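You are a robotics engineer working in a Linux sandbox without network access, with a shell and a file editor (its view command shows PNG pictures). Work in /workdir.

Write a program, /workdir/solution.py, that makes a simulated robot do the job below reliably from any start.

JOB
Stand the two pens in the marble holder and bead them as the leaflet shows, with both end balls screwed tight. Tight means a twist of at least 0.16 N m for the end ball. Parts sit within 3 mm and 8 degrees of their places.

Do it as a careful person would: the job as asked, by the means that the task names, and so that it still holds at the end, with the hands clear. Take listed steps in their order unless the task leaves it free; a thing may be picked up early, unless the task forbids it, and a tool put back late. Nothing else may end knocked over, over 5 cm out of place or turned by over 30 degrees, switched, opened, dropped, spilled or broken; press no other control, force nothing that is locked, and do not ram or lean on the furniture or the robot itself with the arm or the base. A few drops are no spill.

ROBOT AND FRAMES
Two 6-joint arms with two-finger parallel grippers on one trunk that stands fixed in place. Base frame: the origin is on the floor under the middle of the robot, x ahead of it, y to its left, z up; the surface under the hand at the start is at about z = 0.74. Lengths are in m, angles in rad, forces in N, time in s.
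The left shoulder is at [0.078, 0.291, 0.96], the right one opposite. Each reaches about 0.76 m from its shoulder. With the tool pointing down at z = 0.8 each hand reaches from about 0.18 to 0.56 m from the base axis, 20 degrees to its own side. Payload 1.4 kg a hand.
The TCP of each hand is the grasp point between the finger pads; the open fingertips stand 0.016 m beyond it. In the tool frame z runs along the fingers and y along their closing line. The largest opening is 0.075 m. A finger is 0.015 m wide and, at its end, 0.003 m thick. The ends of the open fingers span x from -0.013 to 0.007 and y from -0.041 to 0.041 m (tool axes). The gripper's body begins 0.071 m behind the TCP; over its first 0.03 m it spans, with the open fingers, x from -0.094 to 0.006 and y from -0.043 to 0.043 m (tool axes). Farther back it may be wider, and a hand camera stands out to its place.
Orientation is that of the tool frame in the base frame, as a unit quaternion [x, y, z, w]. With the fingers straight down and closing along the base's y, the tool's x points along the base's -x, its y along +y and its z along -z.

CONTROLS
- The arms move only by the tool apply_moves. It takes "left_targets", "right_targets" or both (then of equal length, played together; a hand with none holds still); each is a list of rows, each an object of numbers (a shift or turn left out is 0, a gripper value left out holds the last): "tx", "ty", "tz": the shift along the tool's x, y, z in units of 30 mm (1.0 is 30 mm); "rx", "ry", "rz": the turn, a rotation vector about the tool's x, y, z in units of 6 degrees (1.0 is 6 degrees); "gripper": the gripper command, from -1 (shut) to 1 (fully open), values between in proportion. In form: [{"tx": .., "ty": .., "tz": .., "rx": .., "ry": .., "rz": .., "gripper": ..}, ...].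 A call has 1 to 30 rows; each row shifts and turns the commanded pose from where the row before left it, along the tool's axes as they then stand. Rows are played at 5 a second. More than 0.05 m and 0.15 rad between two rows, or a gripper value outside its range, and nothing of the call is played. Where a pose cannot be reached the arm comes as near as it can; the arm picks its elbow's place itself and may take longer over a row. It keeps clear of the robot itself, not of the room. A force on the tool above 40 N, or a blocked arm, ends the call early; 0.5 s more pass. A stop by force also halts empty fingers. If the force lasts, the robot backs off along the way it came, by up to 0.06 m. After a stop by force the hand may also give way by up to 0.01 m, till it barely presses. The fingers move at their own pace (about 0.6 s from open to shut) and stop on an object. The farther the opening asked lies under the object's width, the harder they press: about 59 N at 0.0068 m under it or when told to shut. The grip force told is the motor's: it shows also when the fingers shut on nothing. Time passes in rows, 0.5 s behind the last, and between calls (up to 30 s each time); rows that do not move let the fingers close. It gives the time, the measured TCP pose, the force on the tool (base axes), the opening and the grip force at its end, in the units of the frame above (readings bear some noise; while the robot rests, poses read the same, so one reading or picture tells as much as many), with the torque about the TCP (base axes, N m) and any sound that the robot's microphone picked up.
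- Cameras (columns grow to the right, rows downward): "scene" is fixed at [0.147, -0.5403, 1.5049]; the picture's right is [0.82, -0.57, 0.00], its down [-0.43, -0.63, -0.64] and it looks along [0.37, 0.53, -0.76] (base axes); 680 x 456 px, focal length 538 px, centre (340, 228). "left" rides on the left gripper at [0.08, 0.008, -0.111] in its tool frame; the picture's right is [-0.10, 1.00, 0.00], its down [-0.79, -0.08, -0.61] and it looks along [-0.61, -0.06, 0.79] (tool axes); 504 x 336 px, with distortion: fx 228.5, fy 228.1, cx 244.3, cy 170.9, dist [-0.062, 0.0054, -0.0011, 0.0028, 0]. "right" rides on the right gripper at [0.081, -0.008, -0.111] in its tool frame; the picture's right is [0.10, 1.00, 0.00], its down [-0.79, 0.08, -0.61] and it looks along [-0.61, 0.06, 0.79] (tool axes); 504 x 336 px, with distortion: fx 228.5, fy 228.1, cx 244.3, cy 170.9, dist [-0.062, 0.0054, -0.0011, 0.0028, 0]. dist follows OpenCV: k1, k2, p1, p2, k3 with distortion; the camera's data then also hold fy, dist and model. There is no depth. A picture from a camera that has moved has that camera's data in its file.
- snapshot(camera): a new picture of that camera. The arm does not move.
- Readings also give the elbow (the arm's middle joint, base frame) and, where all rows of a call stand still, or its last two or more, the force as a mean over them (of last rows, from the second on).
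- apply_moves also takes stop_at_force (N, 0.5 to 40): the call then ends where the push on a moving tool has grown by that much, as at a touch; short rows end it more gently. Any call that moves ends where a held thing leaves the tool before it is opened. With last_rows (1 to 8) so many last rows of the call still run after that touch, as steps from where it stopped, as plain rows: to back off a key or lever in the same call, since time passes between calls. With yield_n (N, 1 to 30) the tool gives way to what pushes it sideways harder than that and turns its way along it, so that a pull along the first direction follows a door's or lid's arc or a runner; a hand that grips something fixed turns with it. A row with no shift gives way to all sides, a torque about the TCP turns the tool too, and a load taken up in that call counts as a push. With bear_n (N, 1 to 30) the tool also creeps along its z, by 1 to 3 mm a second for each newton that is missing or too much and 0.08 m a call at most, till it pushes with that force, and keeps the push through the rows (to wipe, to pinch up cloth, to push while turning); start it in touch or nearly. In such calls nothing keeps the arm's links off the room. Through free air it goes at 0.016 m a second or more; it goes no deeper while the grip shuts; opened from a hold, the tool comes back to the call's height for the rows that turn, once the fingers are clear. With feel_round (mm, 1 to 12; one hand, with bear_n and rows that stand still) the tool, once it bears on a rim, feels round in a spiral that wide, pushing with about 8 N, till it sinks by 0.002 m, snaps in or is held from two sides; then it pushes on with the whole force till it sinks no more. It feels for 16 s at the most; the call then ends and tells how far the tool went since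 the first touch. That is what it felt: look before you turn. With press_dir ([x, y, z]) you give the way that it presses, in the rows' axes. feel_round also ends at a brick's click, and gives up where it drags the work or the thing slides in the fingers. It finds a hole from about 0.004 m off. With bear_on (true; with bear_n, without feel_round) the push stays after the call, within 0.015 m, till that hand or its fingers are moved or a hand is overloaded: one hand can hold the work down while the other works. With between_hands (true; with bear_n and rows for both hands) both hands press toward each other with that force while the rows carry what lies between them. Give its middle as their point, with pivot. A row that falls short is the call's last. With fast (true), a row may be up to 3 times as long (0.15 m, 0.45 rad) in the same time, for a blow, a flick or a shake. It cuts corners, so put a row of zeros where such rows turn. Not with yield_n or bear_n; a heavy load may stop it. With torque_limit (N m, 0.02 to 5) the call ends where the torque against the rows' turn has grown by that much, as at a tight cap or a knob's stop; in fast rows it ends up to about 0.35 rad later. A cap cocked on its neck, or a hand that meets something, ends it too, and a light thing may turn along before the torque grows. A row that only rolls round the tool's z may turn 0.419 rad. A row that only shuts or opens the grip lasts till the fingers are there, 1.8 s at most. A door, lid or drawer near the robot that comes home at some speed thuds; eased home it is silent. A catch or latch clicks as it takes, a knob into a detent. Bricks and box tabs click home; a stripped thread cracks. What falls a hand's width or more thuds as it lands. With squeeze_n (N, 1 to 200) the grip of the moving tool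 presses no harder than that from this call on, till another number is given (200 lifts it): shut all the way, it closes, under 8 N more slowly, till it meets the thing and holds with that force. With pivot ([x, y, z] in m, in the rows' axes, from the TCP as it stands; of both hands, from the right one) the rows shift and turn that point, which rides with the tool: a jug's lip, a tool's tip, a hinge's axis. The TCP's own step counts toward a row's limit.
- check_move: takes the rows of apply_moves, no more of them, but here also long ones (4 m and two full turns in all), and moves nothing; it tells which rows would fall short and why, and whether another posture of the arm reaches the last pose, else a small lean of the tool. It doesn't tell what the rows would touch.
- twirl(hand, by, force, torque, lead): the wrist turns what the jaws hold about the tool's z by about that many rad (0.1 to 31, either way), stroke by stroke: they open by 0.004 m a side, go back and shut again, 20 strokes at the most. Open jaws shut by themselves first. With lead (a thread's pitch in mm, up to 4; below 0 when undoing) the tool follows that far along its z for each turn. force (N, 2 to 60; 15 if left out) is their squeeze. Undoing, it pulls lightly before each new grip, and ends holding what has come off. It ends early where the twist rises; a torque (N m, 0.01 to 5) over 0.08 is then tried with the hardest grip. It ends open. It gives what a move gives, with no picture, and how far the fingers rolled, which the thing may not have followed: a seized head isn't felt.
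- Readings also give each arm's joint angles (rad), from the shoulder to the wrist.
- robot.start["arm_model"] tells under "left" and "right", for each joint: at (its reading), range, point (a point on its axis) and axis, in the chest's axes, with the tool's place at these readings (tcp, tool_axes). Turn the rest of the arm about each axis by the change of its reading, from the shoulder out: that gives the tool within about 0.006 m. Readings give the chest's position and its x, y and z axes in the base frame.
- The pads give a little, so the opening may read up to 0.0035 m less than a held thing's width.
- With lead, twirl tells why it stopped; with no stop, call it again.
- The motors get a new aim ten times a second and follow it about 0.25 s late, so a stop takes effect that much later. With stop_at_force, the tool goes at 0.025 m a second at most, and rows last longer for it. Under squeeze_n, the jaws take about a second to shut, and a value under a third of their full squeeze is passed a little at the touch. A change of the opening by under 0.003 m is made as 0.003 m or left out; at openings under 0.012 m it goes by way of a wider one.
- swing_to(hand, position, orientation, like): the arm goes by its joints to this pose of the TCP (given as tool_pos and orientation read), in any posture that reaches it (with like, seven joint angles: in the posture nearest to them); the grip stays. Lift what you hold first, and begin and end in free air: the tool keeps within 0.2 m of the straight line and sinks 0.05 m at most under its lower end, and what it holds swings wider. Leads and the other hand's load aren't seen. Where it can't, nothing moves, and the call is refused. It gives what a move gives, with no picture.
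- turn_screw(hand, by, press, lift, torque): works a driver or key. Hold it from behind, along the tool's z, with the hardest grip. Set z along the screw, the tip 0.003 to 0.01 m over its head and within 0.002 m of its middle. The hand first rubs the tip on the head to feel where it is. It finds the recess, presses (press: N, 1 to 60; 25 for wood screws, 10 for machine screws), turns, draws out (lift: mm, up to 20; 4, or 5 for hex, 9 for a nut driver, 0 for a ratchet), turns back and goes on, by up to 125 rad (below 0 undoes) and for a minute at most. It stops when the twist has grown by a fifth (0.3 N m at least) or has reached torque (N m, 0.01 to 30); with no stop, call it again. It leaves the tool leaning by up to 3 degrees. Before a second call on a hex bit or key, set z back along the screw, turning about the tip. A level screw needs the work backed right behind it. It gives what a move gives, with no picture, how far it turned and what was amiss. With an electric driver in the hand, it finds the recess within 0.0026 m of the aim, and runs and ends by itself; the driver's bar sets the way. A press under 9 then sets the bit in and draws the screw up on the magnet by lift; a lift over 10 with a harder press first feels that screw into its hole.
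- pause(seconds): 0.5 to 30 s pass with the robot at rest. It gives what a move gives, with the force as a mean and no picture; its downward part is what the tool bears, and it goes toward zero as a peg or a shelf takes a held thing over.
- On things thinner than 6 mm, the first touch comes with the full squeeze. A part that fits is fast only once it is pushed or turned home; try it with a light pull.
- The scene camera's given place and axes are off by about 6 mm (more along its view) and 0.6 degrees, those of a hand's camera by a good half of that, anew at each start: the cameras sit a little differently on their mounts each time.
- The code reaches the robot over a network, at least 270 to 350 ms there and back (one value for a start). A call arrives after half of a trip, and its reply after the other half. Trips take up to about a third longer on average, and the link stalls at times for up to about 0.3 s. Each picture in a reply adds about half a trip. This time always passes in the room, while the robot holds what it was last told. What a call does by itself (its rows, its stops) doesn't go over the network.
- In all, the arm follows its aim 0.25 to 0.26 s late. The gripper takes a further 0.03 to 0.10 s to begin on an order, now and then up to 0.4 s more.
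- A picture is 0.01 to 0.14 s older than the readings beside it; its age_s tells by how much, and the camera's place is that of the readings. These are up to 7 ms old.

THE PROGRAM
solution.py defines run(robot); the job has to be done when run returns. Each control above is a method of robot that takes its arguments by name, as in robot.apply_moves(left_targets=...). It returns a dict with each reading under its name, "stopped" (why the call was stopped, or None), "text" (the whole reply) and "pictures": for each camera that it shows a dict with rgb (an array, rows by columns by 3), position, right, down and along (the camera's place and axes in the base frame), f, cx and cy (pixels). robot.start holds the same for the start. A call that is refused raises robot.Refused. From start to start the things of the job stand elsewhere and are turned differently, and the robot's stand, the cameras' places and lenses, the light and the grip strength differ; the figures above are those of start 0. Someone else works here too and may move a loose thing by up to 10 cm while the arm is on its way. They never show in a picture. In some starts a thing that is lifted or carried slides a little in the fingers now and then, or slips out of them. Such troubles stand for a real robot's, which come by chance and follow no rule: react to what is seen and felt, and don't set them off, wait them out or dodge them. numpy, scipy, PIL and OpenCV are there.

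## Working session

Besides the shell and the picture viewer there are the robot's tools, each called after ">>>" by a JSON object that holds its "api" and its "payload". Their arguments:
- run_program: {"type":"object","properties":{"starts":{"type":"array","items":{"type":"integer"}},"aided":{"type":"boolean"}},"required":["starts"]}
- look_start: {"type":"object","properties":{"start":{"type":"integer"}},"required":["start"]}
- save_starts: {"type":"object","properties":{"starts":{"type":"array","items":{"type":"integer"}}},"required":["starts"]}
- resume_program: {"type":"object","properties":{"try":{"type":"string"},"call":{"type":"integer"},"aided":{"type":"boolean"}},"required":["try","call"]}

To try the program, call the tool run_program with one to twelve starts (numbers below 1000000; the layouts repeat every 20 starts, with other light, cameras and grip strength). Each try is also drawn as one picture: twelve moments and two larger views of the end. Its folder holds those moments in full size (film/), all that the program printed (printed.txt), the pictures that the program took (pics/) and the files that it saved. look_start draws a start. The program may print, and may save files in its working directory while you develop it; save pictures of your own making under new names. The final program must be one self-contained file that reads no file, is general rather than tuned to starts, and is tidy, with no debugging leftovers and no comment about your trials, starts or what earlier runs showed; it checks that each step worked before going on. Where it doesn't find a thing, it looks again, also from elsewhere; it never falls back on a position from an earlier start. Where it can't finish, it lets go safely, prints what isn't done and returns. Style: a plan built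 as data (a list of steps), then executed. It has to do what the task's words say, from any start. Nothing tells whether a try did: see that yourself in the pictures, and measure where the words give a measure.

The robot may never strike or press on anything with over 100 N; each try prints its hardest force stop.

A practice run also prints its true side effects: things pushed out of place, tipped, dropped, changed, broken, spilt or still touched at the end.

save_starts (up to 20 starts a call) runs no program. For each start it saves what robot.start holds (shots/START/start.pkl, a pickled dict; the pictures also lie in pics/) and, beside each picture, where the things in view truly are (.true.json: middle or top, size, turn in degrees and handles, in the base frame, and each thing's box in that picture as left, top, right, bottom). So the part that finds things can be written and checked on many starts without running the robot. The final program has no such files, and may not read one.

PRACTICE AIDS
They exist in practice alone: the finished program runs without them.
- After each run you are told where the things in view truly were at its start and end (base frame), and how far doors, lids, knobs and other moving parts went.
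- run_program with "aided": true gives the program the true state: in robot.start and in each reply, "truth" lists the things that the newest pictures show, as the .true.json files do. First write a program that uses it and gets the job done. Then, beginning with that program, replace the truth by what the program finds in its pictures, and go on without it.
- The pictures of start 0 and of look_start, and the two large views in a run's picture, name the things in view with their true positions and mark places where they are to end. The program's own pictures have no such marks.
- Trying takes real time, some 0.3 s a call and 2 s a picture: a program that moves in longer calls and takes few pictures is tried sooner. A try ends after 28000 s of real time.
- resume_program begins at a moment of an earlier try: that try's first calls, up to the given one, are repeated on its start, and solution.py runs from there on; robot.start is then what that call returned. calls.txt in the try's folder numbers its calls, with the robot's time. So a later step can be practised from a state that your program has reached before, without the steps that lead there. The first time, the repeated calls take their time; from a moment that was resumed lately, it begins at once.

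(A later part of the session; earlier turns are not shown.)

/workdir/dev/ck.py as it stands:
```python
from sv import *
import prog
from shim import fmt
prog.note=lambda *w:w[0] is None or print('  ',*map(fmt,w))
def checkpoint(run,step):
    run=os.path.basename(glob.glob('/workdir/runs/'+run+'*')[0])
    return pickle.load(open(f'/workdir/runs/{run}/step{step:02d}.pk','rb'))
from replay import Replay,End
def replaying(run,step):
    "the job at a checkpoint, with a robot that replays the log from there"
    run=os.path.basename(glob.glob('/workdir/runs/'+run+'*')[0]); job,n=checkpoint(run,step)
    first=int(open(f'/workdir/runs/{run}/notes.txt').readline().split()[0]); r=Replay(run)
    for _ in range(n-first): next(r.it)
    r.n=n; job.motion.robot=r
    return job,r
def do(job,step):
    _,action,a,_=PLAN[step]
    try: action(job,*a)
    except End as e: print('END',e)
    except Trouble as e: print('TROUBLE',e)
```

```bash
cd /workdir; sed -n 318,331p src/p1_core.py; cat src/p3_calib.py
```

```text
        for start, way in ((shoulder, chain[2][..., 2:3, :] - shoulder), (self.base, -0.1 * UP)):
            share = np.clip(dot(hand - start, way) / dot(way, way), 0, 1)[..., None]
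            room = np.minimum(room, (norm(hand - start - share * way) - radii[:-5]).min(-1) - 0.065)
        other_q = other.q if other_q is None else other_q
        for ours, chain, first in ((middles, other.chain(other_q), 2 * len(FINGER_BALLS)),
                                   (self.balls(self.true_chain(q), width)[0], other.true_chain(other_q), 0)):
            theirs, their_radii = (part[first:] for part in other.balls(chain, other_width or other.width))
            ours = ours[..., first:, :]
            squares = dot(ours, ours)[..., None] + dot(theirs, theirs) - 2 * ours @ theirs.T
            gaps = np.sqrt(np.maximum(squares, 0)) - radii[first:, None] - their_radii
            margins = np.where(radii[first:, None] + their_radii > 0.025, 0.008, 0.002)
            room = np.minimum(room, (gaps - margins).min((-1, -2)))
        return room



# ----------------------------------------------------------------------------------------------
# Calibration
# ----------------------------------------------------------------------------------------------


@dataclass(eq=False)
class Mark:
    """A point of the scene that pictures are tied to, with where it is expected and how surely."""
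    place: np.ndarray
    expected: np.ndarray
    spread: tuple
    sightings: list = field(default_factory=list)


class Calibration:
    """Fits the arms' errors and the places of the marks to everything that has been sighted."""

    def __init__(self, arms):
        self.arms = arms
        self.views = []
        self.marks = []
        self.size = 2 * len(ERROR_SPREAD)

    def sight(self, views, rays, points):
        """Arm.sight for rays from pictures of both arms."""
        miss, by_point = np.zeros((len(rays), 2)), np.zeros((len(rays), 2, 3))
        by_error = np.zeros((len(rays), 2, 2, len(ERROR_SPREAD)))
        for i, arm in enumerate(self.arms):
            own = np.array([view.arm is arm for view in views])
            if own.any():
                miss[own], by_point[own], by_error[own, :, i] = arm.sight(
                    np.array([view.q for view in views])[own], rays[own], points[own])
        return miss, by_point, by_error.reshape(len(rays), 2, -1)

    def correct(self, matrix, slope):
        """One Gauss-Newton step. The first unknowns are the errors; the steps of the others are returned."""
        spread = np.tile(ERROR_SPREAD, 2)
        matrix[:self.size, :self.size] += np.diag(spread**-2)
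        slope[:self.size] += np.concatenate([a.error - a.expected_error for a in self.arms]) / spread**2
        step = -np.linalg.solve(matrix, slope)
        for arm, part in zip(self.arms, np.split(step[:self.size], 2)):
            arm.error += part
        for view in self.views:
            view.place()
        return step[self.size:]

    def bootstrap(self, views):
        """Draw blobs of like tone from different pictures together, and make marks of them."""
        found = [(view, *blob) for view in views for blob in zip(*find_blobs(view))]
        owners, rays, tones, strengths = (np.array(column) for column in zip(*found))
        trust = np.minimum(strengths, 0.3)**2
        alike = (np.exp(-(norm((tones[:, None] - tones) * [1, 1, 0.5]) / 0.25)**2)
                 * np.sqrt(np.outer(trust, trust)) / 0.09 * (owners[:, None] != owners))
        for radius in np.geomspace(0.035, 0.003, 25):
            ways = np.array([view.axes @ ray for view, ray in zip(owners, rays)])
            eyes = np.array([view.eye for view in owners])
            ground = eyes + ways * ((0.752 - eyes[:, 2]) / ways[:, 2])[:, None]
            _, by_point, by_error = self.sight(owners, rays, ground)
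            moves = -np.linalg.solve(by_point[..., :2], by_error)
            pull = alike * np.exp(-0.5 * (norm(ground[:, None] - ground) / radius)**2)
            shared = pull / np.sqrt(np.outer(pull.sum(1) + 1, pull.sum(1) + 1))
            web = (np.diag(shared.sum(1)) - shared) / radius**2
            self.correct(sum(moves[:, k].T @ web @ moves[:, k] for k in (0, 1)),
                         sum(moves[:, k].T @ web @ ground[:, k] for k in (0, 1)))
        free = np.ones(len(ground), bool)
        for seed in np.argsort(-pull.sum(1)):
            group = np.flatnonzero(free & (alike[seed] > 0.03) & (norm(ground - ground[seed]) < 0.007))
            if free[seed] and len(group) >= 3:
                group = np.r_[seed, group]
                free[norm(ground - ground[seed]) < 0.012] = False
                place = ground[group].mean(0)
                self.marks.append(Mark(place, place, (0.03, 0.03, 0.008),
                                       [(owners[i], rays[i], 1.0) for i in group[1:]]))
        return self.adjust(6)

    def adjust(self, rounds=2):
        """Bundle adjustment, robust to wrong sightings. Returns the median miss in pixels."""
        index, views, rays, spread = (np.array(column) for column in zip(*(
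            (i, *sighting) for i, mark in enumerate(self.marks) for sighting in mark.sightings)))
        expected = np.array([mark.expected for mark in self.marks])
        firmness = np.ravel([mark.spread for mark in self.marks])**-2
        for _ in range(rounds):
            places = np.array([mark.place for mark in self.marks])
            miss, by_point, by_error = self.sight(views, rays, places[index])
            by_marks = np.zeros((len(rays), 2, len(places), 3))
            by_marks[np.arange(len(rays)), :, index] = by_point
            weight = 1 / np.hypot(spread * PIXEL, norm(miss) / 1.5)
            rows = np.dstack([by_error, by_marks.reshape(len(rays), 2, -1)]) * weight[:, None, None]
            rows = rows.reshape(2 * len(rays), -1)
            matrix, slope = rows.T @ rows, rows.T @ (miss * weight[:, None]).ravel()
            matrix[self.size:, self.size:] += np.diag(firmness)
            slope[self.size:] += (places - expected).ravel() * firmness
            for mark, step in zip(self.marks, self.correct(matrix, slope).reshape(-1, 3)):
                mark.place = mark.place + step
        return np.median(norm(miss)) / PIXEL
```

```bash
cd /workdir; sed -n 1,330p src/p4_scene.py
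```

```text
# ----------------------------------------------------------------------------------------------
# The things on the table
# ----------------------------------------------------------------------------------------------

@dataclass
class Kind:
    """A kind of bead: its profile (height and radius in mm, about its middle) and its tone."""
    profile: list
    tone: tuple
    wanted: int
    mirrored: bool = True

    def __post_init__(self):
        self.profile = np.array(self.profile + [(-h, r) for h, r in self.profile] * self.mirrored) / 1000
        self.foot, self.width = -self.profile[:, 0].min(), 2 * self.profile[:, 1].max() + 0.0006
        self.height = np.ptp(self.profile[:, 0])

    def rest_height(self, axis):
        """How high above the floor the middle lies when the axis points this way."""
        rise = axis[..., 2:]
        return (np.sqrt(np.maximum(1 - rise**2, 0)) * (self.profile[:, 1] + 0.0003)
                - rise * self.profile[:, 0]).max(-1)


ROUND = [(8, 4), (6, 6.4), (3, 8.4), (0, 8.7)]
HEXAGON = [(8, 4.3), (3, 9.1)]
DISC = [(4, 6.3), (2, 8.2), (0, 8.4)]
BALL = [(7.2 * np.sin(a), 7.2 * np.cos(a)) for a in degrees_from(-15, 90, 15)] + [(-10.5, 3.7)]
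KINDS = {
    "pink round": Kind(ROUND, (0.28, 0.22, 0.01), 2),
    "white disc": Kind(DISC, (-0.10, 0.14, 0.17), 2),
    "green melon": Kind([(8, 4), (6, 7.2), (3, 9.2), (0, 9.6)], (-0.25, -0.16, -0.02), 1),
    "teal round": Kind(ROUND, (-0.81, 0.03, -0.14), 1),
    "yellow hexagon": Kind(HEXAGON, (0.07, -0.59, 0.01), 1),
    "brown barrel": Kind([(8, 5.4), (4, 7.1), (0, 7.6)], (0.34, -0.29, -0.26), 1),
    "orange hexagon": Kind(HEXAGON, (0.40, -0.39, -0.07), 1),
    "end ball": Kind(BALL, (0.19, -0.47, -0.17), 2, mirrored=False),
    "red hexagon": Kind(HEXAGON, (1.08, 0.19, -0.26), 1),
    "blue round": Kind(ROUND, (-0.34, 0.51, -0.17), 1),
    "black disc": Kind(DISC, (0.0, 0.10, -0.35), 1),
}
WHITE, GREY = ((-0.12, 0.16, 0.10), (0.09, 0.10, 0.10)), ((-0.12, 0.24, -0.10), (0.09, 0.12, 0.12))
STEEL = np.array([-0.5, 0.87, 0.0])
PEN_TONES = {"gold": ((0.15, -0.55, -0.12), (0.14, 0.18, 0.25)),
             "purple": ((0.22, 0.52, -0.13), (0.2, 0.2, 0.25))}

HOLDER_HALF, HOLDER_TOP, HOLE_OFFSET, HOLE_RADIUS = (0.065, 0.03, 0.028), 0.796, 0.035, 0.006
BOARD_HALF, BOARD_TOP, PEG_SHOULDER, PEG_TOP = (0.115, 0.052, 0.005), 0.75, 0.755, 0.762
PEGS = np.stack(grid([-0.09, -0.03, 0.03, 0.09], [-0.028, 0.028], [0.0]), -1)
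LEAFLET_HALF, LEAFLET_LEAN = (0.002, 0.21, 0.15), np.radians(26.5)
REST_HEIGHT, KIT_HEIGHT, KIT_BEGINS = 0.015, 0.07, -0.3

# Along a pen, from its middle towards the rod's end.
PEN_TIP, CONE_END, COLLAR, ROD_END = -0.081, -0.067, 0.009, 0.081
BALL_LOOSE, BALL_TIGHT, THREAD_TURNS = 0.0865, 0.0835, 6.0
BARREL_RADIUS, ROD_RADIUS = 0.0055, 0.0015
ON_REST, ON_TABLE, STANDING = 0.758, TABLE + BARREL_RADIUS, 0.827
HOLE_DEPTH = HOLDER_TOP - STANDING - PEN_TIP


@dataclass(eq=False)
class Bead:
    """A loose bead or end ball. Its axis runs through the hole; a ball's points away from the collar."""
    name: str
    mark: Mark
    axis: np.ndarray = field(default_factory=UP.copy)

    @property
    def kind(self):
        return KINDS[self.name]

    @property
    def middle(self):
        return self.mark.place

    def boxes(self):
        return [Box(self.middle, (0, 0, 0), radius=self.kind.width / 2)]


@dataclass(eq=False)
class Pen:
    """A pen. Its axis points to the rod's end; once it stands, it has a hole and takes beads."""
    name: str
    middle: np.ndarray
    axis: np.ndarray
    hole: int = None
    beads: list = field(default_factory=list)
    turns: float = 0.0

    def at(self, along):
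        return self.middle + along * self.axis

    def stack_top(self):
        return COLLAR + sum(KINDS[name].height for name in self.beads if name != "end ball")

    def seats(self):
        """How far along the pen the middle of each of its beads lies."""
        kinds = [KINDS[name] for name in self.beads]
        middles = COLLAR + np.cumsum([kind.height for kind in kinds]) - [kind.foot for kind in kinds]
        ball = np.interp(self.turns, [0, THREAD_TURNS], [BALL_LOOSE, BALL_TIGHT])
        return [ball if name == "end ball" else middle for name, middle in zip(self.beads, middles)]

    def lowering(self, name):
        """How far past the rod's end a bead's foot is brought before it is let go."""
        return 0.005 if name == "end ball" else min(0.028, ROD_END - self.stack_top() - 0.003)

    def boxes(self):
        parts = [(PEN_TIP + 0.005, COLLAR - 0.003, BARREL_RADIUS), (COLLAR, ROD_END, 0.003)]
        parts += [(COLLAR + 0.008, self.stack_top() - 0.006, 0.0105)] * bool(self.beads)
        parts += [(ROD_END, ROD_END + 0.006, 0.009)] * ("end ball" in self.beads)
        return [Box(self.at((low + high) / 2), (0, 0, abs(high - low) / 2), frame_along(self.axis), radius)
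                for low, high, radius in parts]

    def stations(self):
        """Where along the pen its outline can be seen, with the radius there."""
        first = HOLDER_TOP - STANDING if self.hole else PEN_TIP
        along = np.arange(first + 0.002, (COLLAR if "end ball" in self.beads else ROD_END) - 0.001, 0.002)
        along = along[(along < COLLAR - 0.001) | (along > self.stack_top() + 0.002)]
        radius = np.interp(along, [PEN_TIP, CONE_END, COLLAR, COLLAR + 0.0001],
                           [0.001, BARREL_RADIUS, BARREL_RADIUS, ROD_RADIUS])
        return (np.r_[along, np.add.outer(self.seats(), [-0.001, 0, 0.001]).ravel()],
                np.r_[radius, np.repeat([KINDS[name].profile[:, 1].max() for name in self.beads], 3)])


def pen_outline(stations, middles, axes, eye):
    """Points and normals of a pen's outline, for one or many poses."""
    along, radius = (np.tile(values, 2)[:, None] for values in stations)
    side = unit(np.cross(axes, eye - middles))[..., None, :] * np.repeat([1, -1], len(along) // 2)[:, None]
    return middles[..., None, :] + along * axes[..., None, :] + radius * side, side


def rectangle_outline(half_x, half_y, height):
    points = [[x, y, height] for y in (half_y, -half_y) for x in np.linspace(-0.9, 0.9, 14) * half_x]
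    points += [[x, y, height] for x in (half_x, -half_x) for y in np.linspace(-0.8, 0.8, 7) * half_y]
    return np.array(points), np.repeat([[0, 1, 0], [0, -1, 0], [1, 0, 0], [-1, 0, 0]], [14, 14, 7, 7], 0)


def placed(*outlines):
    """A function that gives the points and normals of outlines for poses (x, y and yaw)."""
    points, normals = (np.vstack(part) for part in zip(*outlines))

    def at_poses(poses, _eye):
        axes = np.swapaxes(turn(poses[..., 2:] * UP), -1, -2)
        return (poses * [1, 1, 0])[..., None, :] + points @ axes, normals @ axes
    return at_poses


HOLDER_OUTLINE = placed(rectangle_outline(*HOLDER_HALF[:2], HOLDER_TOP), *(
    (HOLE_RADIUS * circle(12) + [x, 0, HOLDER_TOP], circle(12)) for x in (HOLE_OFFSET, -HOLE_OFFSET)))
BOARD_OUTLINE = placed(rectangle_outline(*BOARD_HALF[:2], BOARD_TOP))
LEAFLET_OUTLINE = placed(
    (np.linspace([0, -0.2, TABLE], [0, 0.2, TABLE], 40), np.tile([-1, 0, 0], (40, 1))),
    *((np.linspace([0, y, TABLE], [0.1 * np.tan(LEAFLET_LEAN), y, TABLE + 0.1], 10), np.tile([0, y, 0], (10, 1)))
      for y in (LEAFLET_HALF[1], -LEAFLET_HALF[1])))


def fit_outline(views, outline, start, steps, screens=(), first=2, paired=False):
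    """The pose at which outline(poses, eye) fits the pictures best, and how well it does."""
    shown = [(view, view.shows(outline(np.array(start), view.eye)[0], screens)) for view in views]
    shown = [(view, seen) for view, seen in shown if seen.mean() > 0.2]
    if not shown:
        return np.array(start), 0.0
    best = start
    for gap, scale, reach in ((1.5, 1.0, first), (1.0, 0.3, 2)):
        best, fit = climb(lambda poses: sum(edge_score(view, *outline(poses, view.eye), gap, seen, paired)
                                            for view, seen in shown), best, np.multiply(steps, scale), 2, reach)
    return best, fit / sum(seen.mean() for _, seen in shown)


def box_round(patch, height):
    """The smallest box of a given height that stands on the table round a patch of points."""
    middle, size, angle = cv2.minAreaRect(patch)
    return Box(np.r_[middle, TABLE], np.r_[np.divide(size, 2), height], turn(np.radians(angle) * UP))


def tone_miss(tones, kind):
    """How unlike a kind these tones are, in standard deviations."""
    spread = np.r_[0.05 + 0.12 * np.abs(kind.tone[:2]), 0.06]
    return norm((tones - kind.tone) / spread)


class Scene:
    """What is where, as far as the pictures have shown it."""

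    def __init__(self, calibration):
        self.calibration = calibration
        self.holder = self.leaflet = self.table = None
        self.boards, self.kit, self.beads, self.pens = [], [], [], {}
        self.decoys, self.keep_out = [], []

    def holder_pose(self):
        return np.r_[self.holder.middle[:2], heading_of(self.holder.axes[:, 0])]

    def hole(self, side):
        return self.holder.middle + self.holder.axes @ [side * HOLE_OFFSET, 0, HOLDER_HALF[2]]

    def set_holder(self, pose):
        """Put the holder, and with it the pens that stand in it, at x, y and yaw."""
        self.holder = Box(np.r_[pose[:2], HOLDER_TOP - HOLDER_HALF[2]], HOLDER_HALF, turn(pose[2] * UP))
        for pen in self.pens.values():
            if pen.hole:
                pen.middle, pen.axis = self.hole(pen.hole) + (STANDING - HOLDER_TOP) * UP, UP.copy()

    def obstacles(self, *but):
        things = [thing for thing in self.beads + list(self.pens.values()) if thing not in but]
        pegs = [Box(board.middle + board.axes @ peg, (0, 0, PEG_TOP - board.middle[2] - 0.003), radius=0.003)
                for board in self.boards for peg in PEGS]
        return ([box for box in (self.holder, self.leaflet) if box and box not in but] + self.boards + pegs
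                + self.kit + self.keep_out + [box for thing in things for box in thing.boxes()])

    @contextmanager
    def without(self, bead):
        """The scene as it will be once a bead has been picked up."""
        beads, self.beads = self.beads, [other for other in self.beads if other is not bead]
        try:
            yield
        finally:
            self.beads = beads

    @contextmanager
    def finished(self, pose):
        """The scene as it will be with both pens standing beaded, and the holder at this pose."""
        holder, pens = self.holder, self.pens
        self.pens = {name: Pen(name, UP, UP, hole, ["pink round"] * 4 + ["end ball"])
                     for name, hole in zip(PEN_TONES, (1, -1))}
        self.set_holder(pose)
        try:
            yield
        finally:
            self.holder, self.pens = holder, pens

    def screens(self, *but):
        """The boxes that may hide something lying on the table."""
        return [box for box in (self.holder, self.leaflet) if box] + [
            box for pen in self.pens.values() if pen.hole and pen not in but for box in pen.boxes()]

    def floor_at(self, point):
        """The height on which a bead at this place rests."""
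        for board in self.boards:
            local = (point - board.middle) @ board.axes * [1, 1, 0]
            if (np.abs(local) - BOARD_HALF < 0.004).all():
                return PEG_SHOULDER if norm(PEGS - local).min() < 0.008 else BOARD_TOP
        return TABLE

    def find_holder(self, views, area=WORK_AREA):
        """Look for the holder's white top with its two dark holes."""
        points = area_grid(HOLDER_TOP, area)
        tones = tone_map(views, points)
        dent = np.clip(tones[..., 2] - cv2.medianBlur(np.ascontiguousarray(tones[..., 2]), 5)
                       + tones[..., 2] - cv2.GaussianBlur(tones[..., 2], (0, 0), 5), -0.2, 0)
        template = frame_template(*HOLDER_HALF[:2], 0.005) + [(1, 0, 0, *HOLDER_HALF[:2])] + [
            (-0.5, x, 0, 0.004, 0.004) for x in (HOLE_OFFSET, -HOLE_OFFSET)]
        yaws = degrees_from(-90, 85, 5) + (self.holder_pose()[2] if self.holder else 0)
        fits = [fit_outline(views, HOLDER_OUTLINE, np.r_[place[:2], yaw], [0.002, 0.002, 0.03])
                for place, yaw, _ in matches(likeness(tones, *WHITE) + 4 * dent, points, template, yaws, 4)]
        pose, fit = max(fits, key=lambda fit: fit[1])
        note("holder", pose, *[f[1] for f in fits])
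        if fit > 0.25:
            self.set_holder(pose)
        return fit > 0.25

    def track_holder(self, views):
        """Where the pictures show the holder, or None if it is not where it was."""
        start = self.holder_pose()
        screens = [box for pen in self.pens.values() if pen.hole for box in pen.boxes()[1:]]
        pose, fit = fit_outline(views, HOLDER_OUTLINE, start, [0.0012, 0.0012, 0.015], screens, 3)
        note("track", (pose - start) * 1e3, fit)
        return pose if fit > 0.2 else None

    def find_furnishing(self, views):
        """The leaflet, the boards, the table's edge and other kit: what is only to be avoided."""
        points = area_grid(BOARD_TOP)
        tones = tone_map(views, points, self.screens())
        template = [(1, 0.012, 0, 0.012, 0.21), (-1, -0.012, 0, 0.012, 0.21),
                    (-0.3, 0.01, 0.235, 0.01, 0.015), (-0.3, 0.01, -0.235, 0.01, 0.015)]
        foot, yaw, score = matches(likeness(tones, *WHITE), points, template, degrees_from(-45, 45, 1.5))[0]
        if score > 0.25:
            pose = fit_outline(views, LEAFLET_OUTLINE, np.r_[foot[:2] + 0.01 * level(yaw)[:2], yaw],
                               [0.002, 0.004, 0.01], self.screens(), 3)[0]
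            axes = turn(pose[2] * UP) @ turn([0, LEAFLET_LEAN, 0])
            self.leaflet = Box(np.r_[pose[:2], TABLE] + axes @ (LEAFLET_HALF * np.array([1, 0, 1])),
                               LEAFLET_HALF, axes)
        self.find_boards(views, tones, points)
        wood = (norm(tones[..., :2]) < 0.08) & (tones[..., 2] > -0.2) & tones.any(-1)
        self.table = box_round(np.vstack(patches(smoothed(wood, cv2.MORPH_OPEN, 7), points, 0.006)), 0.1)
        coloured = (norm(tones[..., :2]) > 0.16) & (norm(tones[..., :2] - GREY[0][:2]) > 0.2)
        coloured &= self.on_table(points, 0.01) & (self.leaflet_gap(points) > 0.03)
        for board in self.boards:
            coloured &= board.distance(points) > 0.002
        coloured = smoothed(smoothed(coloured, cv2.MORPH_OPEN, 3), cv2.MORPH_CLOSE, 5)
        self.kit = [box_round(patch, KIT_HEIGHT) for patch in patches(coloured, points, 0.0015)
                    if patch[:, 1].min() < KIT_BEGINS]
        self.kit += [box_round(patch, REST_HEIGHT) for patch in patches(
            smoothed(coloured, cv2.MORPH_OPEN, 13), points, 0.0015) if patch[:, 1].min() > KIT_BEGINS]

    def find_boards(self, views, tones, points):
        self.boards = []
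        for place, yaw, score in matches(likeness(tones, *GREY), points, frame_template(*BOARD_HALF[:2], 0.005),
                                         degrees_from(-90, 88, 2), 6):
            if score > 0.2 and len(self.boards) < 2 and all(b.distance(place) > 0.05 for b in self.boards):
                pose = fit_outline(views, BOARD_OUTLINE, np.r_[place[:2], yaw], [0.002, 0.002, 0.02],
                                   self.screens(), 3)[0]
                self.boards.append(Box(np.r_[pose[:2], BOARD_TOP - BOARD_HALF[2]], BOARD_HALF, turn(pose[2] * UP)))

    def on_table(self, points, margin):
        return self.table.distance(points) < -margin

    def leaflet_gap(self, points):
        """How far in front of the leaflet, or beside it, the points lie."""
        if not self.leaflet:
            return np.inf
        local = (points - self.leaflet.middle) @ self.leaflet.axes
        return np.maximum(-local[..., 0], np.abs(local[..., 1]) - LEAFLET_HALF[1])

    def find_pen(self, name, views, area=WORK_AREA, known=None):
        """Look for a pen that lies on the rest or on the table. Its axis may be known from before."""
        template = [(1, 0, 0, 0.032, 0.004), (-0.5, 0, 0.012, 0.032, 0.003), (-0.5, 0, -0.012, 0.032, 0.003)]
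        found = []
        for height in (ON_REST, ON_TABLE):
            points = area_grid(height, area)
            evidence = likeness(tone_map(views, points, self.screens()), *PEN_TONES[name])
            if height == ON_TABLE:
                for box in self.kit:
                    evidence[box.distance(points) < 0] = 0
            place, yaw, score = matches(evidence, points, template, degrees_from(0, 175, 5))[0]
            if score > 0.15:
                pens = [Pen(name, place + 0.033 * level(way), level(way)) for way in (yaw, yaw + np.pi)]
                fits = [self.fit_pen(pen, views, 0.005) for pen in pens]
```

```bash
cd /workdir; sed -n 330,579p src/p4_scene.py
```

```text
                fits = [self.fit_pen(pen, views, 0.005) for pen in pens]
                ratings = [fit + self.rod_fit(pen, views) + 0.05 * (known is not None and known @ pen.axis > 0.9)
                           for fit, pen in zip(fits, pens)]
                pen = pens[np.argmax(ratings)]
                found.append((self.fit_pen(pen, views, 0.005) * self.barrel_tint(pen, views), pen))
                note(name, height, score, np.array(fits), np.array(ratings), self.barrel_tint(pen, views), pen.middle)
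        rating, pen = max(found, key=lambda option: option[0], default=(0, None))
        if rating > 0.19:
            self.pens[name] = pen
        return rating > 0.19

    def fit_pen(self, pen, views, step):
        """Fit a lying pen's place and heading to the pictures, and tell how well they fit."""
        start, yaw, stations = pen.middle, heading_of(pen.axis), pen.stations()
        axes = turn(yaw * UP)

        def pose_of(changes):
            return start + (changes * [1, 1, 0]) @ axes.T, level(yaw + changes[..., 2])

        change, fit = fit_outline(views, lambda changes, eye: pen_outline(stations, *pose_of(changes), eye),
                                  np.zeros(3), [step, 0.0015, 0.025], self.screens(), 3, True)
        pen.middle, pen.axis = pose_of(change)
        return fit

    def rod_fit(self, pen, views):
        """How clearly the pictures show a lying pen's rod as a thin grey line. This tells its ends apart."""
        rod, total, count = pen.at(np.linspace(COLLAR + 0.018, ROD_END - 0.003, 30)[:, None]), 0, 10
        for view in views:
            toward = view.eye - pen.middle
            side = unit(np.cross(pen.axis, toward)) * (ROD_RADIUS + 2 * PIXEL * norm(toward))
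            left, middle, right = (pick_pixels(view.sharp, view.project(rod + k * side)) for k in (-1, 0, 1))
            ridge = np.maximum(np.minimum((middle - left) @ STEEL, (middle - right) @ STEEL) - 0.01, 0)
            seen = view.shows(rod, self.screens())
            total, count = total + (seen * ridge / (ridge + 0.04)).sum(), count + seen.sum()
        return total / count

    def barrel_tint(self, pen, views):
        """The share of a lying pen's barrel that has the pen's tint."""
        line = pen.at(np.linspace(CONE_END + 0.003, COLLAR - 0.003, 20)[:, None])
        seen = np.array([view.shows(line, self.screens()) for view in views])
        return (seen & [has_tint(view, line, PEN_TONES[pen.name][0]) for view in views]).sum() / (seen.sum() + 1)

    def find_beads(self, views, names, area=WORK_AREA):
        """Look for beads of these kinds, apart from those already known. Gives the new ones."""
        taken = [box for thing in self.beads + list(self.pens.values()) for box in thing.boxes()]
        taken += [Box(box.middle, box.half, box.axes, 0.015) for box in self.kit if box.half[2] == KIT_HEIGHT]
        taken += self.decoys
        blobs = []
        for height in (TABLE + 0.0085, BOARD_TOP + 0.01):
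            blobs += [blob for blob in zip(*shared_blobs(views, area_grid(height, area), self.screens()))
                      if min((box.distance(blob[0]) for box in taken), default=1) > 0.004]
        blobs.sort(key=lambda blob: -blob[2])
        blobs = [blob for i, blob in enumerate(blobs) if self.on_table(blob[0], -0.01)
                 and all(norm((blob[0] - other[0])[:2]) > 0.014 for other in blobs[:i])]
        places, tones, strengths = (np.reshape([blob[k] for blob in blobs], shape)
                                    for k, shape in enumerate([(-1, 3), (-1, 3), -1]))
        usual = np.array([0.33 * norm(np.array(KINDS[name].tone)) for name in names])[:, None]
        cost = np.array([tone_miss(tones, KINDS[name])**2 for name in names]).reshape(len(names), -1)
        cost = cost + 3 * np.maximum(np.log(usual / strengths), 0)**2
        note("beads", [(name, np.sort(row)[:3].round(1).tolist()) for name, row in zip(names, cost)])
        found = [self.add_bead(names[row], places[column])
                 for row, column in zip(*linear_sum_assignment(np.c_[cost, np.full((len(names),) * 2, 16)]))
                 if column < len(blobs)]
        for bead in found:
            for view in views:
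                self.sight(view, bead, 0.006)
        return found

    def add_bead(self, name, place):
        self.beads.append(Bead(name, self.new_mark(np.r_[place[:2], self.floor_at(place) + KINDS[name].foot])))
        return self.beads[-1]

    def new_mark(self, place):
        self.calibration.marks.append(Mark(place, place, (0.004, 0.004, 0.0008)))
        return self.calibration.marks[-1]

    def fit_axis(self, bead, views):
        """Fit a lying bead's axis to close pictures. Gives middle, axis and the lead of 'upright'."""
        kind, floor = bead.kind, self.floor_at(bead.middle)
        screens = self.screens() + self.boards

        def pose_of(poses):
            axes = np.sin(poses[..., 2:3]) * level(poses[..., 3]) + np.cos(poses[..., 2:3]) * UP
            return np.concatenate([poses[..., :2], floor + kind.rest_height(axes)[..., None]], -1), axes

        def score(poses):
            middles, axes = pose_of(poses)
            total = 0
            for view in views:
                toward = unit(view.eye - bead.middle)
                points, normals = solid_outline(kind.profile, axes, toward, 24)
                seen = view.shows(bead.middle + solid_outline(kind.profile, UP, toward, 24)[0], screens)
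                total += edge_score(view, middles[:, None] + points, normals, 1.2, seen)
                if kind.mirrored and seen.mean() > 0.6:
                    total += 0.25 * hole_score(view, middles, axes, kind)
            return total / len(views)

        shifts = np.stack(grid(*[np.arange(-0.003, 0.0035, 0.001)] * 2), -1) + bead.middle[:2]
        fits = []
        for low, high in ((0, 0), (0.55, 1.57) if kind.mirrored else (1.55, 1.9)):
            tilts, ways = grid(np.arange(low, high + 0.01, 0.25), degrees_from(0, 350, 12) * bool(high))
            starts = np.unique(np.c_[tilts, ways], axis=0)
            starts = np.c_[np.repeat(shifts, len(starts), 0), np.tile(starts, (len(shifts), 1))]
            scores = np.concatenate([score(part) for part in np.array_split(starts, len(starts) // 500 + 1)])
            fits.append(climb(lambda poses: score(poses) - (poses[:, 2] < low) - (poses[:, 2] > high),
                              starts[np.argmax(scores)], [0.0005, 0.0005, 0.12, 0.1], 3, 1))
        lead = fits[0][1] - fits[1][1]
        return *pose_of(fits[int(lead < 0)][0]), lead

    def outline_in_sight(self, view, bead):
        """A lying bead's outline and which of its points a picture shows, or None if it shows too few."""
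        toward, distance = unit(view.eye - bead.middle), norm(view.eye - bead.middle)
        if toward[2] < 0.1 or distance > 0.55 or not view.shows(bead.middle):
            return None
        outline = solid_outline(bead.kind.profile, bead.axis, toward)
        screens = self.screens() + [other.boxes()[0] for other in self.beads
                                    if other is not bead and norm(other.middle - bead.middle) < 0.06
                                    and norm(view.eye - other.middle) < distance]
        seen = view.shows(bead.middle + 1.15 * outline[0], screens)
        return (outline, seen) if seen.mean() > 0.7 else None

    def sight(self, view, bead, search):
        """Measure a lying bead in a picture for the calibration. Tells if it was made out."""
        outline, seen = self.outline_in_sight(view, bead) or (None, None)
        if not outline:
            return False
        found, fit = measure(view, bead.middle, outline, search, seen / seen.mean())
        if fit < 0.25 or tint_share(view, found + 0.6 * outline[0][seen], bead.kind) < 0.5:
            return False
        bead.mark.sightings.append((view, view.ray_to(found), 0.4))
        return True


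def sideways(view, point):
    """The level direction across the line of sight."""
    return unit(np.cross(UP, point - view.eye))


def fit_lean(view, pen, along, screens, reach):
    """How far across the line of sight a point of an upright pen truly lies, and the fit."""
    stations, side = pen.stations(), sideways(view, pen.middle)
    points, normals = pen_outline(stations, pen.middle, pen.axis, view.eye)
    levers = np.tile(stations[0] - along, 2)
    share = np.stack([1 - levers / levers[0], levers / levers[0]])
    shifts, fit = fit_outline([view], lambda shifts, _: (points + (shifts @ share)[..., None] * side, normals),
                              np.zeros(2), [0.0006, 0.0006], screens, int(reach / 0.0006), True)
    return shifts[0], fit


def fit_held_pen(view, name, spot, axis, hinge):
    """The axis of a pen that may have turned between the pads about the gripped spot, and the fit."""
    stations, side = Pen(name, spot, axis).stations(), np.cross(hinge, axis)
    barrel = np.linspace(CONE_END, COLLAR - 0.008, 20)[:, None]

    def score(changes):
        axes = turn(changes[:, :1] * hinge) @ axis
        middles = spot + changes[:, 1:] * side - PEN_GRIP * axes
        points, normals = pen_outline(stations, middles, axes, view.eye)
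        tones = pick_pixels(view.sharp, view.project(middles[:, None] + barrel * axes[:, None]))
        return (edge_score(view, points, normals, 1.5, view.shows(points), True)
                + 0.3 * likeness(tones[..., :2], *np.array(PEN_TONES[name])[:, :2]).mean(-1))

    options = np.stack(grid(degrees_from(-60, 60, 0.6), np.arange(-0.004, 0.0045, 0.001)), -1)
    start = options[np.argmax(np.concatenate([score(part) for part in np.array_split(options, 8)]))]
    change, fit = climb(score, start, [0.005, 0.0005], 1)
    return turn(change[0] * hinge) @ axis, fit


def fingers_hide(arm, eye, points):
    """Whether one of an arm's fingers is between the eye and points that lie between its pads."""
    tcp, axes = arm.pose()
    eye, points = (eye - tcp) @ axes, (points - tcp) @ axes
    hidden = np.zeros(len(points), bool)
    for plane in np.sign(eye[1]) * (arm.width / 2 + np.array([0.0, 0.004])) if abs(eye[1]) > 0.02 else ():
        x, _, z = (points + ((plane - points[:, 1]) / (eye[1] - points[:, 1]))[:, None] * (eye - points)).T
        hidden |= (z < 0.0165) & (x < 0.007) & (x > -0.008 - 0.65 * (0.016 - z))
    return hidden


def fit_bead(view, name, middle, axis, search, hand=None):
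    """Where across the line of sight a bead near this place lies, or None. A hand may be holding it."""
    points, normals = solid_outline(KINDS[name].profile, axis, unit(view.eye - middle))
    seen = ~fingers_hide(hand, view.eye, middle + points) if hand else view.shows(middle + points)
    if seen.mean() < 0.3:
        return None
    found, fit = measure(view, middle, (points, normals), search, seen / seen.mean())
    inner = found + 0.7 * points[seen]
    share = tint_share(view, inner[~fingers_hide(hand, view.eye, inner)] if hand else inner, KINDS[name])
    note("bead", name, view.arm.name, seen.mean(), fit, share, (found - middle) * 1e3)
    return found if fit > 0.25 and share > 0.4 else None


def hole_score(view, middles, axes, kind):
    """How much darker than all round it the mouth of a bead's hole is, for many poses."""
    facing = dot(axes, unit(view.eye - middles))
    outward = axes * np.sign(facing)[..., None]
    first = unit(np.cross(outward, [0.3, 0.5, 0.01]))
    ring = circle(8)[:, :2] @ np.stack([first, np.cross(outward, first)], -2)
    mouths = (middles + (kind.foot - 0.0004) * outward)[..., None, :]
    around, inside = (pick_pixels(view.sharp, view.project(points))[..., 2] for points in (
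        mouths + 0.0042 * ring - 0.0008 * outward[..., None, :], mouths + 0.0008 * ring))
    contrast = np.sort(around, -1)[..., 1:4].mean(-1) - inside.mean(-1)
    return np.maximum(contrast / (np.abs(contrast) + 0.1), -0.3) * np.clip(np.abs(facing) / 0.25 - 0.5, 0, 1)


def has_tint(view, points, tone):
    """Which of these points have the tint of a tone, in whatever light or shade they lie."""
    tones, shades = pick_pixels(view.sharp, view.project(points)), view.shades(tone)
    tint = np.stack([np.interp(tones[..., 2], shades[:, 2], shades[:, k]) for k in (0, 1)], -1)
    along = np.clip(dot(tones[..., :2], tint) / dot(tint, tint), 0.6, 1.5)[..., None] * tint
    return norm(tones[..., :2] - along) < 0.1 + 0.15 * norm(along)


def tint_share(view, points, kind):
    return has_tint(view, points, kind.tone).sum() / max(len(points), 1)


def pen_tints(view, pen, screens, reach=0.006):
    """For a standing pen's barrel and each of its beads: the share of it that has the right tint.

    The pen is shifted to where that fits best. Parts that are hidden get NaN.
    """
    side, toward = sideways(view, pen.middle), unit(view.eye - pen.middle)
    up = unit(np.cross(toward, side)) * np.sign(np.cross(toward, side)[2])
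    front = unit(toward * [1, 1, 0])
    parts = [(-0.008, 0.012, BARREL_RADIUS, PEN_TONES[pen.name][0])]
    parts += [(seat, 0.35 * KINDS[name].foot, KINDS[name].width / 2, KINDS[name].tone)
              for name, seat in zip(pen.beads, pen.seats())]
    across, along = (values[:, None] for values in grid(np.linspace(-0.5, 0.5, 5), np.linspace(-1, 1, 3)))
    shifts = np.stack(grid(np.arange(-reach, reach + 1e-4, 0.001), np.arange(-0.004, 0.0041, 0.001)), -1) @ [side, up]
    shares = np.full((len(parts), len(shifts)), np.nan)
    for share, (middle, half, radius, tone) in zip(shares, parts):
        points = pen.at(middle + half * along) + radius * (across * side + 0.9 * front)
        seen = view.shows(points, screens)
        if seen.mean() > 0.5:
            share[:] = has_tint(view, points[seen] + shifts[:, None], tone).mean(-1)
    return shares[:, np.argmax(np.nansum(shares, 0) - 10 * norm(shifts))]


def bare_rod_fit(view, pen, screens):
    """How clearly a picture shows the bare rod where a standing pen's newest bead should be."""
    seat, side = pen.seats()[-1], sideways(view, pen.middle)
    shifts = fit_lean(view, pen, seat, screens, 0.006)[0] + np.linspace(-0.001, 0.001, 5)
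    along, normals = np.tile(np.linspace(-0.001, 0.003, 5), 2)[:, None], np.repeat([side, -side], 5, 0)
    edges = pen.at(seat + along) + ROD_RADIUS * normals + shifts[:, None, None] * side
    return edge_score(view, edges, normals, paired=True).max()


def note(*words):
    pass
```

```bash
cd /workdir/dev; cat t45.py t46.py tr.py; python3 tr.py 046_start130 6 | head -80
```

```text
from ck import *
run,a,b,side=sys.argv[1],int(sys.argv[2]),int(sys.argv[3]),sys.argv[4]
first=int(open(f'/workdir/runs/{run}/notes.txt').readline().split()[0])
for i,(n,k,r) in enumerate(records(run)):
    if n=='start': A=Arm(side,r); print('lim',A.low,A.high); i0=0
    if a<=i+first<=b and not isinstance(r,str) and n=='apply_moves':
        A.read(r); rows=k.get(side+'_targets')
        print(i+first,len(rows) if rows else '-',A.q.round(3),np.round(np.minimum(A.q-A.low,A.high-A.q).min(),3),(A.chain(A.q)[0]*1e3).round(1),round(A.width*1e3,1),(r['stopped'] or '')[:30], [l for l in r['text'].split('\n') if 'reach' in l][:1])
from ck import *
"all replies in which the robot told of a self-collision or reach problem, with my clearance"
S0=next(records('045_start100'))[2]
for d in sorted(glob.glob('/workdir/runs/04[0-9]*/log.pk')):
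    run=d.split('/')[-2]
    A=None
    for i,(n,k,r) in enumerate(records(run)):
        if n=='start': 
            A=[Arm(c,dict(r,arm_model=S0['arm_model'],pictures=S0['pictures'])) for c in('left','right')]
        if isinstance(r,str) or n!='apply_moves': continue
        for a in A: a.read(r)
        if 'out of reach' in r['text']:
            a=A['right_targets' in k]; o=A[a is A[0]]
            print(run,i,a.name,[l for l in r['text'].split('\n') if 'reach' in l][0][60:160])
            m,ra=a.balls(a.chain(a.q),a.width); t,rt=o.balls(o.chain(o.q),o.width)
            g=norm(m[:,None]-t)-ra[:,None]-rt; j=np.unravel_index(np.argmin(g[36:,36:]),g[36:,36:].shape)
            print('   gap as read',round(g[36:,36:].min()*1e3,1),j,'fingers',round(g.min()*1e3,1),np.unravel_index(np.argmin(g),g.shape),'self',round(a.self_clearance(a.q,a.width,o)*1e3,1))
"tr.py run [lines before]: the notes before each printed trouble"
import sys,glob
n=int(sys.argv[2]) if len(sys.argv)>2 else 4
for f in sorted(glob.glob('/workdir/runs/'+sys.argv[1]+'*/notes.txt')):
    L=open(f).read().splitlines(); print('==',f.split('/')[-2],L[-1]); last=None; step=''
    for i,l in enumerate(L):
        if ' STEP ' in l: step=l.split('STEP ')[1]
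        if 'PRINT Trouble' in l:
            key=(step,l.split('PRINT')[1])
            if key!=last:
                print(' -',step)
                for x in [x for x in L[:i] if 'CHECKPOINT' not in x and ' STEP ' not in x and 'PRINT' not in x][-n:] if n else []: print('     ',x[:130])
            print('   ',l[:100]); last=key
== 046_start130 176 402 END cpu 36
 - stand gold 1
      44 74 beads [('pink round', [1.1, 7.2, 10.6]), ('pink round', [1.1, 7.2, 10.6]), ('white disc', [0.6, 1.0, 27.2]), ('white disc', 
      44 74 survey 0.223 14
      46 96 track [0.509 -0.72 0.72] 0.442
      58 126 gold 0.758 0.536 [0.324 0.399] [0.324 0.527] 0.656 [0.205 -0.03 0.758]
      63 136 gold 0.758 0.47 [0.395 0.555] [0.405 0.655] 0.976 [0.204 -0.029 0.758]
      64 140 stopped None
    64 140 PRINT Trouble: the left arm falls short.
    86 191 PRINT Trouble: the left arm falls short.
    108 242 PRINT Trouble: the left arm falls short.
    130 293 PRINT Trouble: the left arm falls short.
    152 344 PRINT Trouble: the left arm falls short.
    174 396 PRINT Trouble: the left arm falls short.
```

```bash
cd /workdir/dev; python3 t45.py 046_start130 58 90 left; python3 t45.py 046_start132 480 530 right; python3 t46.py
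```

```text
lim [-2.58 -1.54  0.03 -1.54  0.03 -2.06] [3.02 2.06 3.05 1.54 3.11 2.06]
59 - [-0.52 -0.39  1.88  1.14  1.4  -0.31] 0.399 [ 277.2  405.5 1053.8] 75.1  []
61 - [-0.52 -0.39  1.88  1.14  1.4  -0.31] 0.399 [ 277.2  405.4 1053.8] 75.1  []
62 14 [0.88 0.31 2.1  0.63 1.57 0.36] 0.909 [235.1  64.3 826.2] 75.1  []
64 12 [ 1.11  0.87  1.22  1.21  1.32 -0.4 ] 0.324 [208.9 -55.6 830.3] 75.1  ["left hand out of reach, approached as far as the arm can: row 10 (row 10: the arm would meet the robot's body; short by 0.003 m and 0.035 rad)"]
66 8 [ 0.68  0.82  0.94  1.27  1.51 -0.36] 0.263 [412.1  20.8 906.5] 75.1  []
68 5 [ 0.97  0.79  1.36  1.12  1.6  -0.33] 0.416 [284.6   3.1 827.5] 75.1  []
70 14 [1.27 0.56 1.6  0.85 1.87 1.25] 0.689 [194.  -95.5 853.5] 75.1  []
72 4 [1.33 0.15 1.91 0.95 1.89 1.32] 0.589 [146.8 -13.5 914.6] 75.1  []
74 16 [-0.52 -0.4   1.88  1.15  1.41 -0.29] 0.386 [ 271.8  406.  1053.6] 75.1  []
75 - [-0.52 -0.4   1.88  1.15  1.41 -0.29] 0.388 [ 271.9  406.1 1053.6] 75.1  []
77 - [-0.52 -0.4   1.88  1.15  1.41 -0.29] 0.388 [ 271.9  406.  1053.7] 75.1  []
78 14 [ 0.79  0.18  1.95  0.68  1.37 -0.49] 0.856 [297.8  43.3 901.5] 75.1  []
80 3 [ 0.93  0.33  1.95  0.51  1.42 -0.36] 1.031 [278.4  -7.2 856.6] 75.1  []
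82 16 [-0.51 -0.42  1.9   1.13  1.41 -0.29] 0.404 [ 272.3  403.5 1052.6] 75.1  []
83 - [-0.51 -0.41  1.9   1.14  1.41 -0.29] 0.4 [ 272.   403.7 1052.4] 75.1  []
85 - [-0.51 -0.41  1.9   1.14  1.41 -0.29] 0.4 [ 272.1  403.7 1052.5] 75.1  []
86 20 [ 1.11  0.94  1.08  1.32  1.27 -0.52] 0.216 [209.1 -65.8 834.6] 75.1  ["left hand out of reach, approached as far as the arm can: row 20 (row 20: the arm would meet the robot's body; short by 0.009 m and 0.017 rad)"]
88 8 [ 0.67  0.83  0.93  1.29  1.49 -0.64] 0.25 [424.1  27.7 906.4] 75.1  []
90 6 [ 1.04  0.86  1.24  1.16  1.63 -0.53] 0.379 [288.3 -26.  827. ] 75.1  []
lim [-2.58 -1.54  0.03 -1.54  0.03 -2.06] [3.02 2.06 3.05 1.54 3.11 2.06]
481 9 [0.69 0.67 1.96 0.91 1.39 0.45] 0.622 [ 206.2 -117.4  783.2] 75.0  []
483 16 [ 0.42  0.03  2.64  0.33  1.23 -1.07] 0.412 [ 240.6 -197.5  788.9] 75.0  []
485 30 [ 0.49 -0.16  2.1   1.35  1.48  0.53] 0.185 [ 178.8 -194.2  958.9] 75.0  []
486 5 [0.5  0.06 2.47 0.76 1.47 0.54] 0.582 [ 175.9 -192.7  827.4] 75.0  ["right hand out of reach, approached as far as the arm can: row 5 (row 5: the arm would meet the robot's body; short by 0.007 m and 0.0 rad)"]
488 9 [0.45 0.11 1.7  1.05 1.77 0.73] 0.489 [ 367.2 -158.1  980.1] 75.0  []
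490 9 [0.68 0.67 1.95 0.91 1.39 0.44] 0.624 [ 208.4 -117.8  782. ] 75.0  []
492 16 [ 0.43  0.02  2.64  0.33  1.24 -1.06] 0.41 [ 239.  -197.4  789.4] 75.0  []
494 30 [ 0.49 -0.17  2.11  1.35  1.47  0.53] 0.189 [ 176.9 -193.2  958.3] 75.0  []
495 5 [0.49 0.04 2.47 0.78 1.47 0.53] 0.589 [ 176.3 -193.   832.2] 75.0  ["right hand out of reach, approached as far as the arm can: row 4 (row 4: the arm would meet the robot's body; short by 0.004 m and 0.0 rad)"]
497 9 [0.45 0.13 1.7  1.04 1.78 0.74] 0.492 [ 367.8 -156.3  976.1] 75.0  []
499 9 [0.68 0.67 1.95 0.92 1.38 0.45] 0.617 [ 208.5 -117.3  784.1] 75.0  []
501 16 [ 0.43  0.02  2.64  0.33  1.23 -1.06] 0.413 [ 239.8 -196.3  790.4] 75.0  []
503 30 [ 0.49 -0.16  2.11  1.34  1.47  0.54] 0.194 [ 178.2 -192.3  957.4] 75.0  []
504 5 [0.49 0.03 2.46 0.79 1.47 0.54] 0.59 [ 176.3 -194.3  835. ] 75.0  ["right hand out of reach, approached as far as the arm can: row 4 (row 4: the arm would meet the robot's body; short by 0.008 m and 0.0 rad)"]
506 9 [0.45 0.12 1.7  1.04 1.77 0.73] 0.496 [ 368.3 -156.8  976.7] 75.0  []
508 9 [0.68 0.68 1.93 0.93 1.38 0.45] 0.605 [ 210.2 -114.7  784.1] 75.0  []
510 16 [ 0.45  0.02  2.66  0.31  1.24 -1.04] 0.398 [ 237.3 -195.4  788.1] 75.0  []
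512 30 [ 0.48 -0.16  2.11  1.36  1.46  0.52] 0.179 [ 176.8 -195.   959.3] 75.0  []
513 5 [0.48 0.07 2.47 0.76 1.47 0.52] 0.583 [ 176.  -195.9  826.9] 75.0  ["right hand out of reach, approached as far as the arm can: row 5 (row 5: the arm would meet the robot's body; short by 0.006 m and 0.0 rad)"]
515 11 [-0.5  -0.38  1.88  1.13  1.41 -0.23] 0.402 [ 280.8 -399.8 1052.8] 75.0  []
045_start105 447 left w 12 (row 12: the arm would meet the robot's body; short by 0.006 m and 0.017 rad)
   gap as read 103.5 (np.int64(14), np.int64(17)) fingers 98.7 (np.int64(17), np.int64(23)) self 26.7
045_start105 469 left w 12 (row 12: the arm would meet the robot's body; short by 0.012 m and 0.017 rad)
   gap as read 111.2 (np.int64(14), np.int64(17)) fingers 90.1 (np.int64(17), np.int64(18)) self 19.8
045_start105 514 left w 15 (row 15: the arm would meet the robot's body; short by 0.01 m and 0.052 rad)
   gap as read 106.5 (np.int64(14), np.int64(17)) fingers 93.3 (np.int64(17), np.int64(18)) self 17.7
045_start111 978 right ow 16 (row 16: the arm would meet the other arm; short by 0.004 m and 0.0 rad)
   gap as read 55.2 (np.int64(13), np.int64(10)) fingers 36.6 (np.int64(18), np.int64(35)) self 34.6
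045_start111 1003 right ow 1 (row 1: the arm would meet the other arm; short by 0.001 m and 0.07 rad)
   gap as read 36.1 (np.int64(13), np.int64(14)) fingers 31.0 (np.int64(0), np.int64(17)) self 28.1
046_start127 649 right ow 19 (row 19: the arm would meet the other arm; short by 0.001 m and 0.052 rad)
   gap as read 50.2 (np.int64(13), np.int64(10)) fingers 14.5 (np.int64(20), np.int64(35)) self 12.5
046_start130 64 left w 10 (row 10: the arm would meet the robot's body; short by 0.003 m and 0.035 rad)
   gap as read 199.1 (np.int64(14), np.int64(2)) fingers 173.3 (np.int64(50), np.int64(32)) self 1.9
046_start130 86 left w 20 (row 20: the arm would meet the robot's body; short by 0.009 m and 0.017 rad)
   gap as read 184.8 (np.int64(14), np.int64(2)) fingers 158.6 (np.int64(50), np.int64(32)) self 2.0
046_start130 108 left w 19 (row 19: the arm would meet the robot's body; short by 0.007 m and 0.017 rad)
   gap as read 188.3 (np.int64(14), np.int64(2)) fingers 162.9 (np.int64(50), np.int64(32)) self 1.1
046_start130 130 left w 20 (row 20: the arm would meet the robot's body; short by 0.009 m and 0.017 rad)
   gap as read 183.8 (np.int64(14), np.int64(2)) fingers 158.5 (np.int64(50), np.int64(32)) self 1.6
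046_start130 152 left w 20 (row 20: the arm would meet the robot's body; short by 0.01 m and 0.017 rad)
   gap as read 182.0 (np.int64(14), np.int64(2)) fingers 156.4 (np.int64(50), np.int64(32)) self 0.9
046_start130 174 left w 20 (row 20: the arm would meet the robot's body; short by 0.009 m and 0.017 rad)
   gap as read 183.8 (np.int64(14), np.int64(2)) fingers 158.1 (np.int64(50), np.int64(32)) self 1.8
046_start132 486 right ow 5 (row 5: the arm would meet the robot's body; short by 0.007 m and 0.0 rad)
   gap as read 444.1 (np.int64(16), np.int64(18)) fingers 444.1 (np.int64(52), np.int64(54)) self 3.4
046_start132 495 right ow 4 (row 4: the arm would meet the robot's body; short by 0.004 m and 0.0 rad)
   gap as read 445.2 (np.int64(16), np.int64(18)) fingers 445.2 (np.int64(52), np.int64(54)) self 3.8
046_start132 504 right ow 4 (row 4: the arm would meet the robot's body; short by 0.008 m and 0.0 rad)
   gap as read 445.9 (np.int64(16), np.int64(18)) fingers 445.9 (np.int64(52), np.int64(54)) self 3.5
046_start132 513 right ow 5 (row 5: the arm would meet the robot's body; short by 0.006 m and 0.0 rad)
   gap as read 446.6 (np.int64(16), np.int64(18)) fingers 446.6 (np.int64(52), np.int64(54)) self 3.5
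046_start137 849 right ow 27 (row 27: the arm would meet the other arm; short by 0.0 m and 0.07 rad)
   gap as read 46.0 (np.int64(13), np.int64(10)) fingers 5.6 (np.int64(18), np.int64(35)) self 3.6
```

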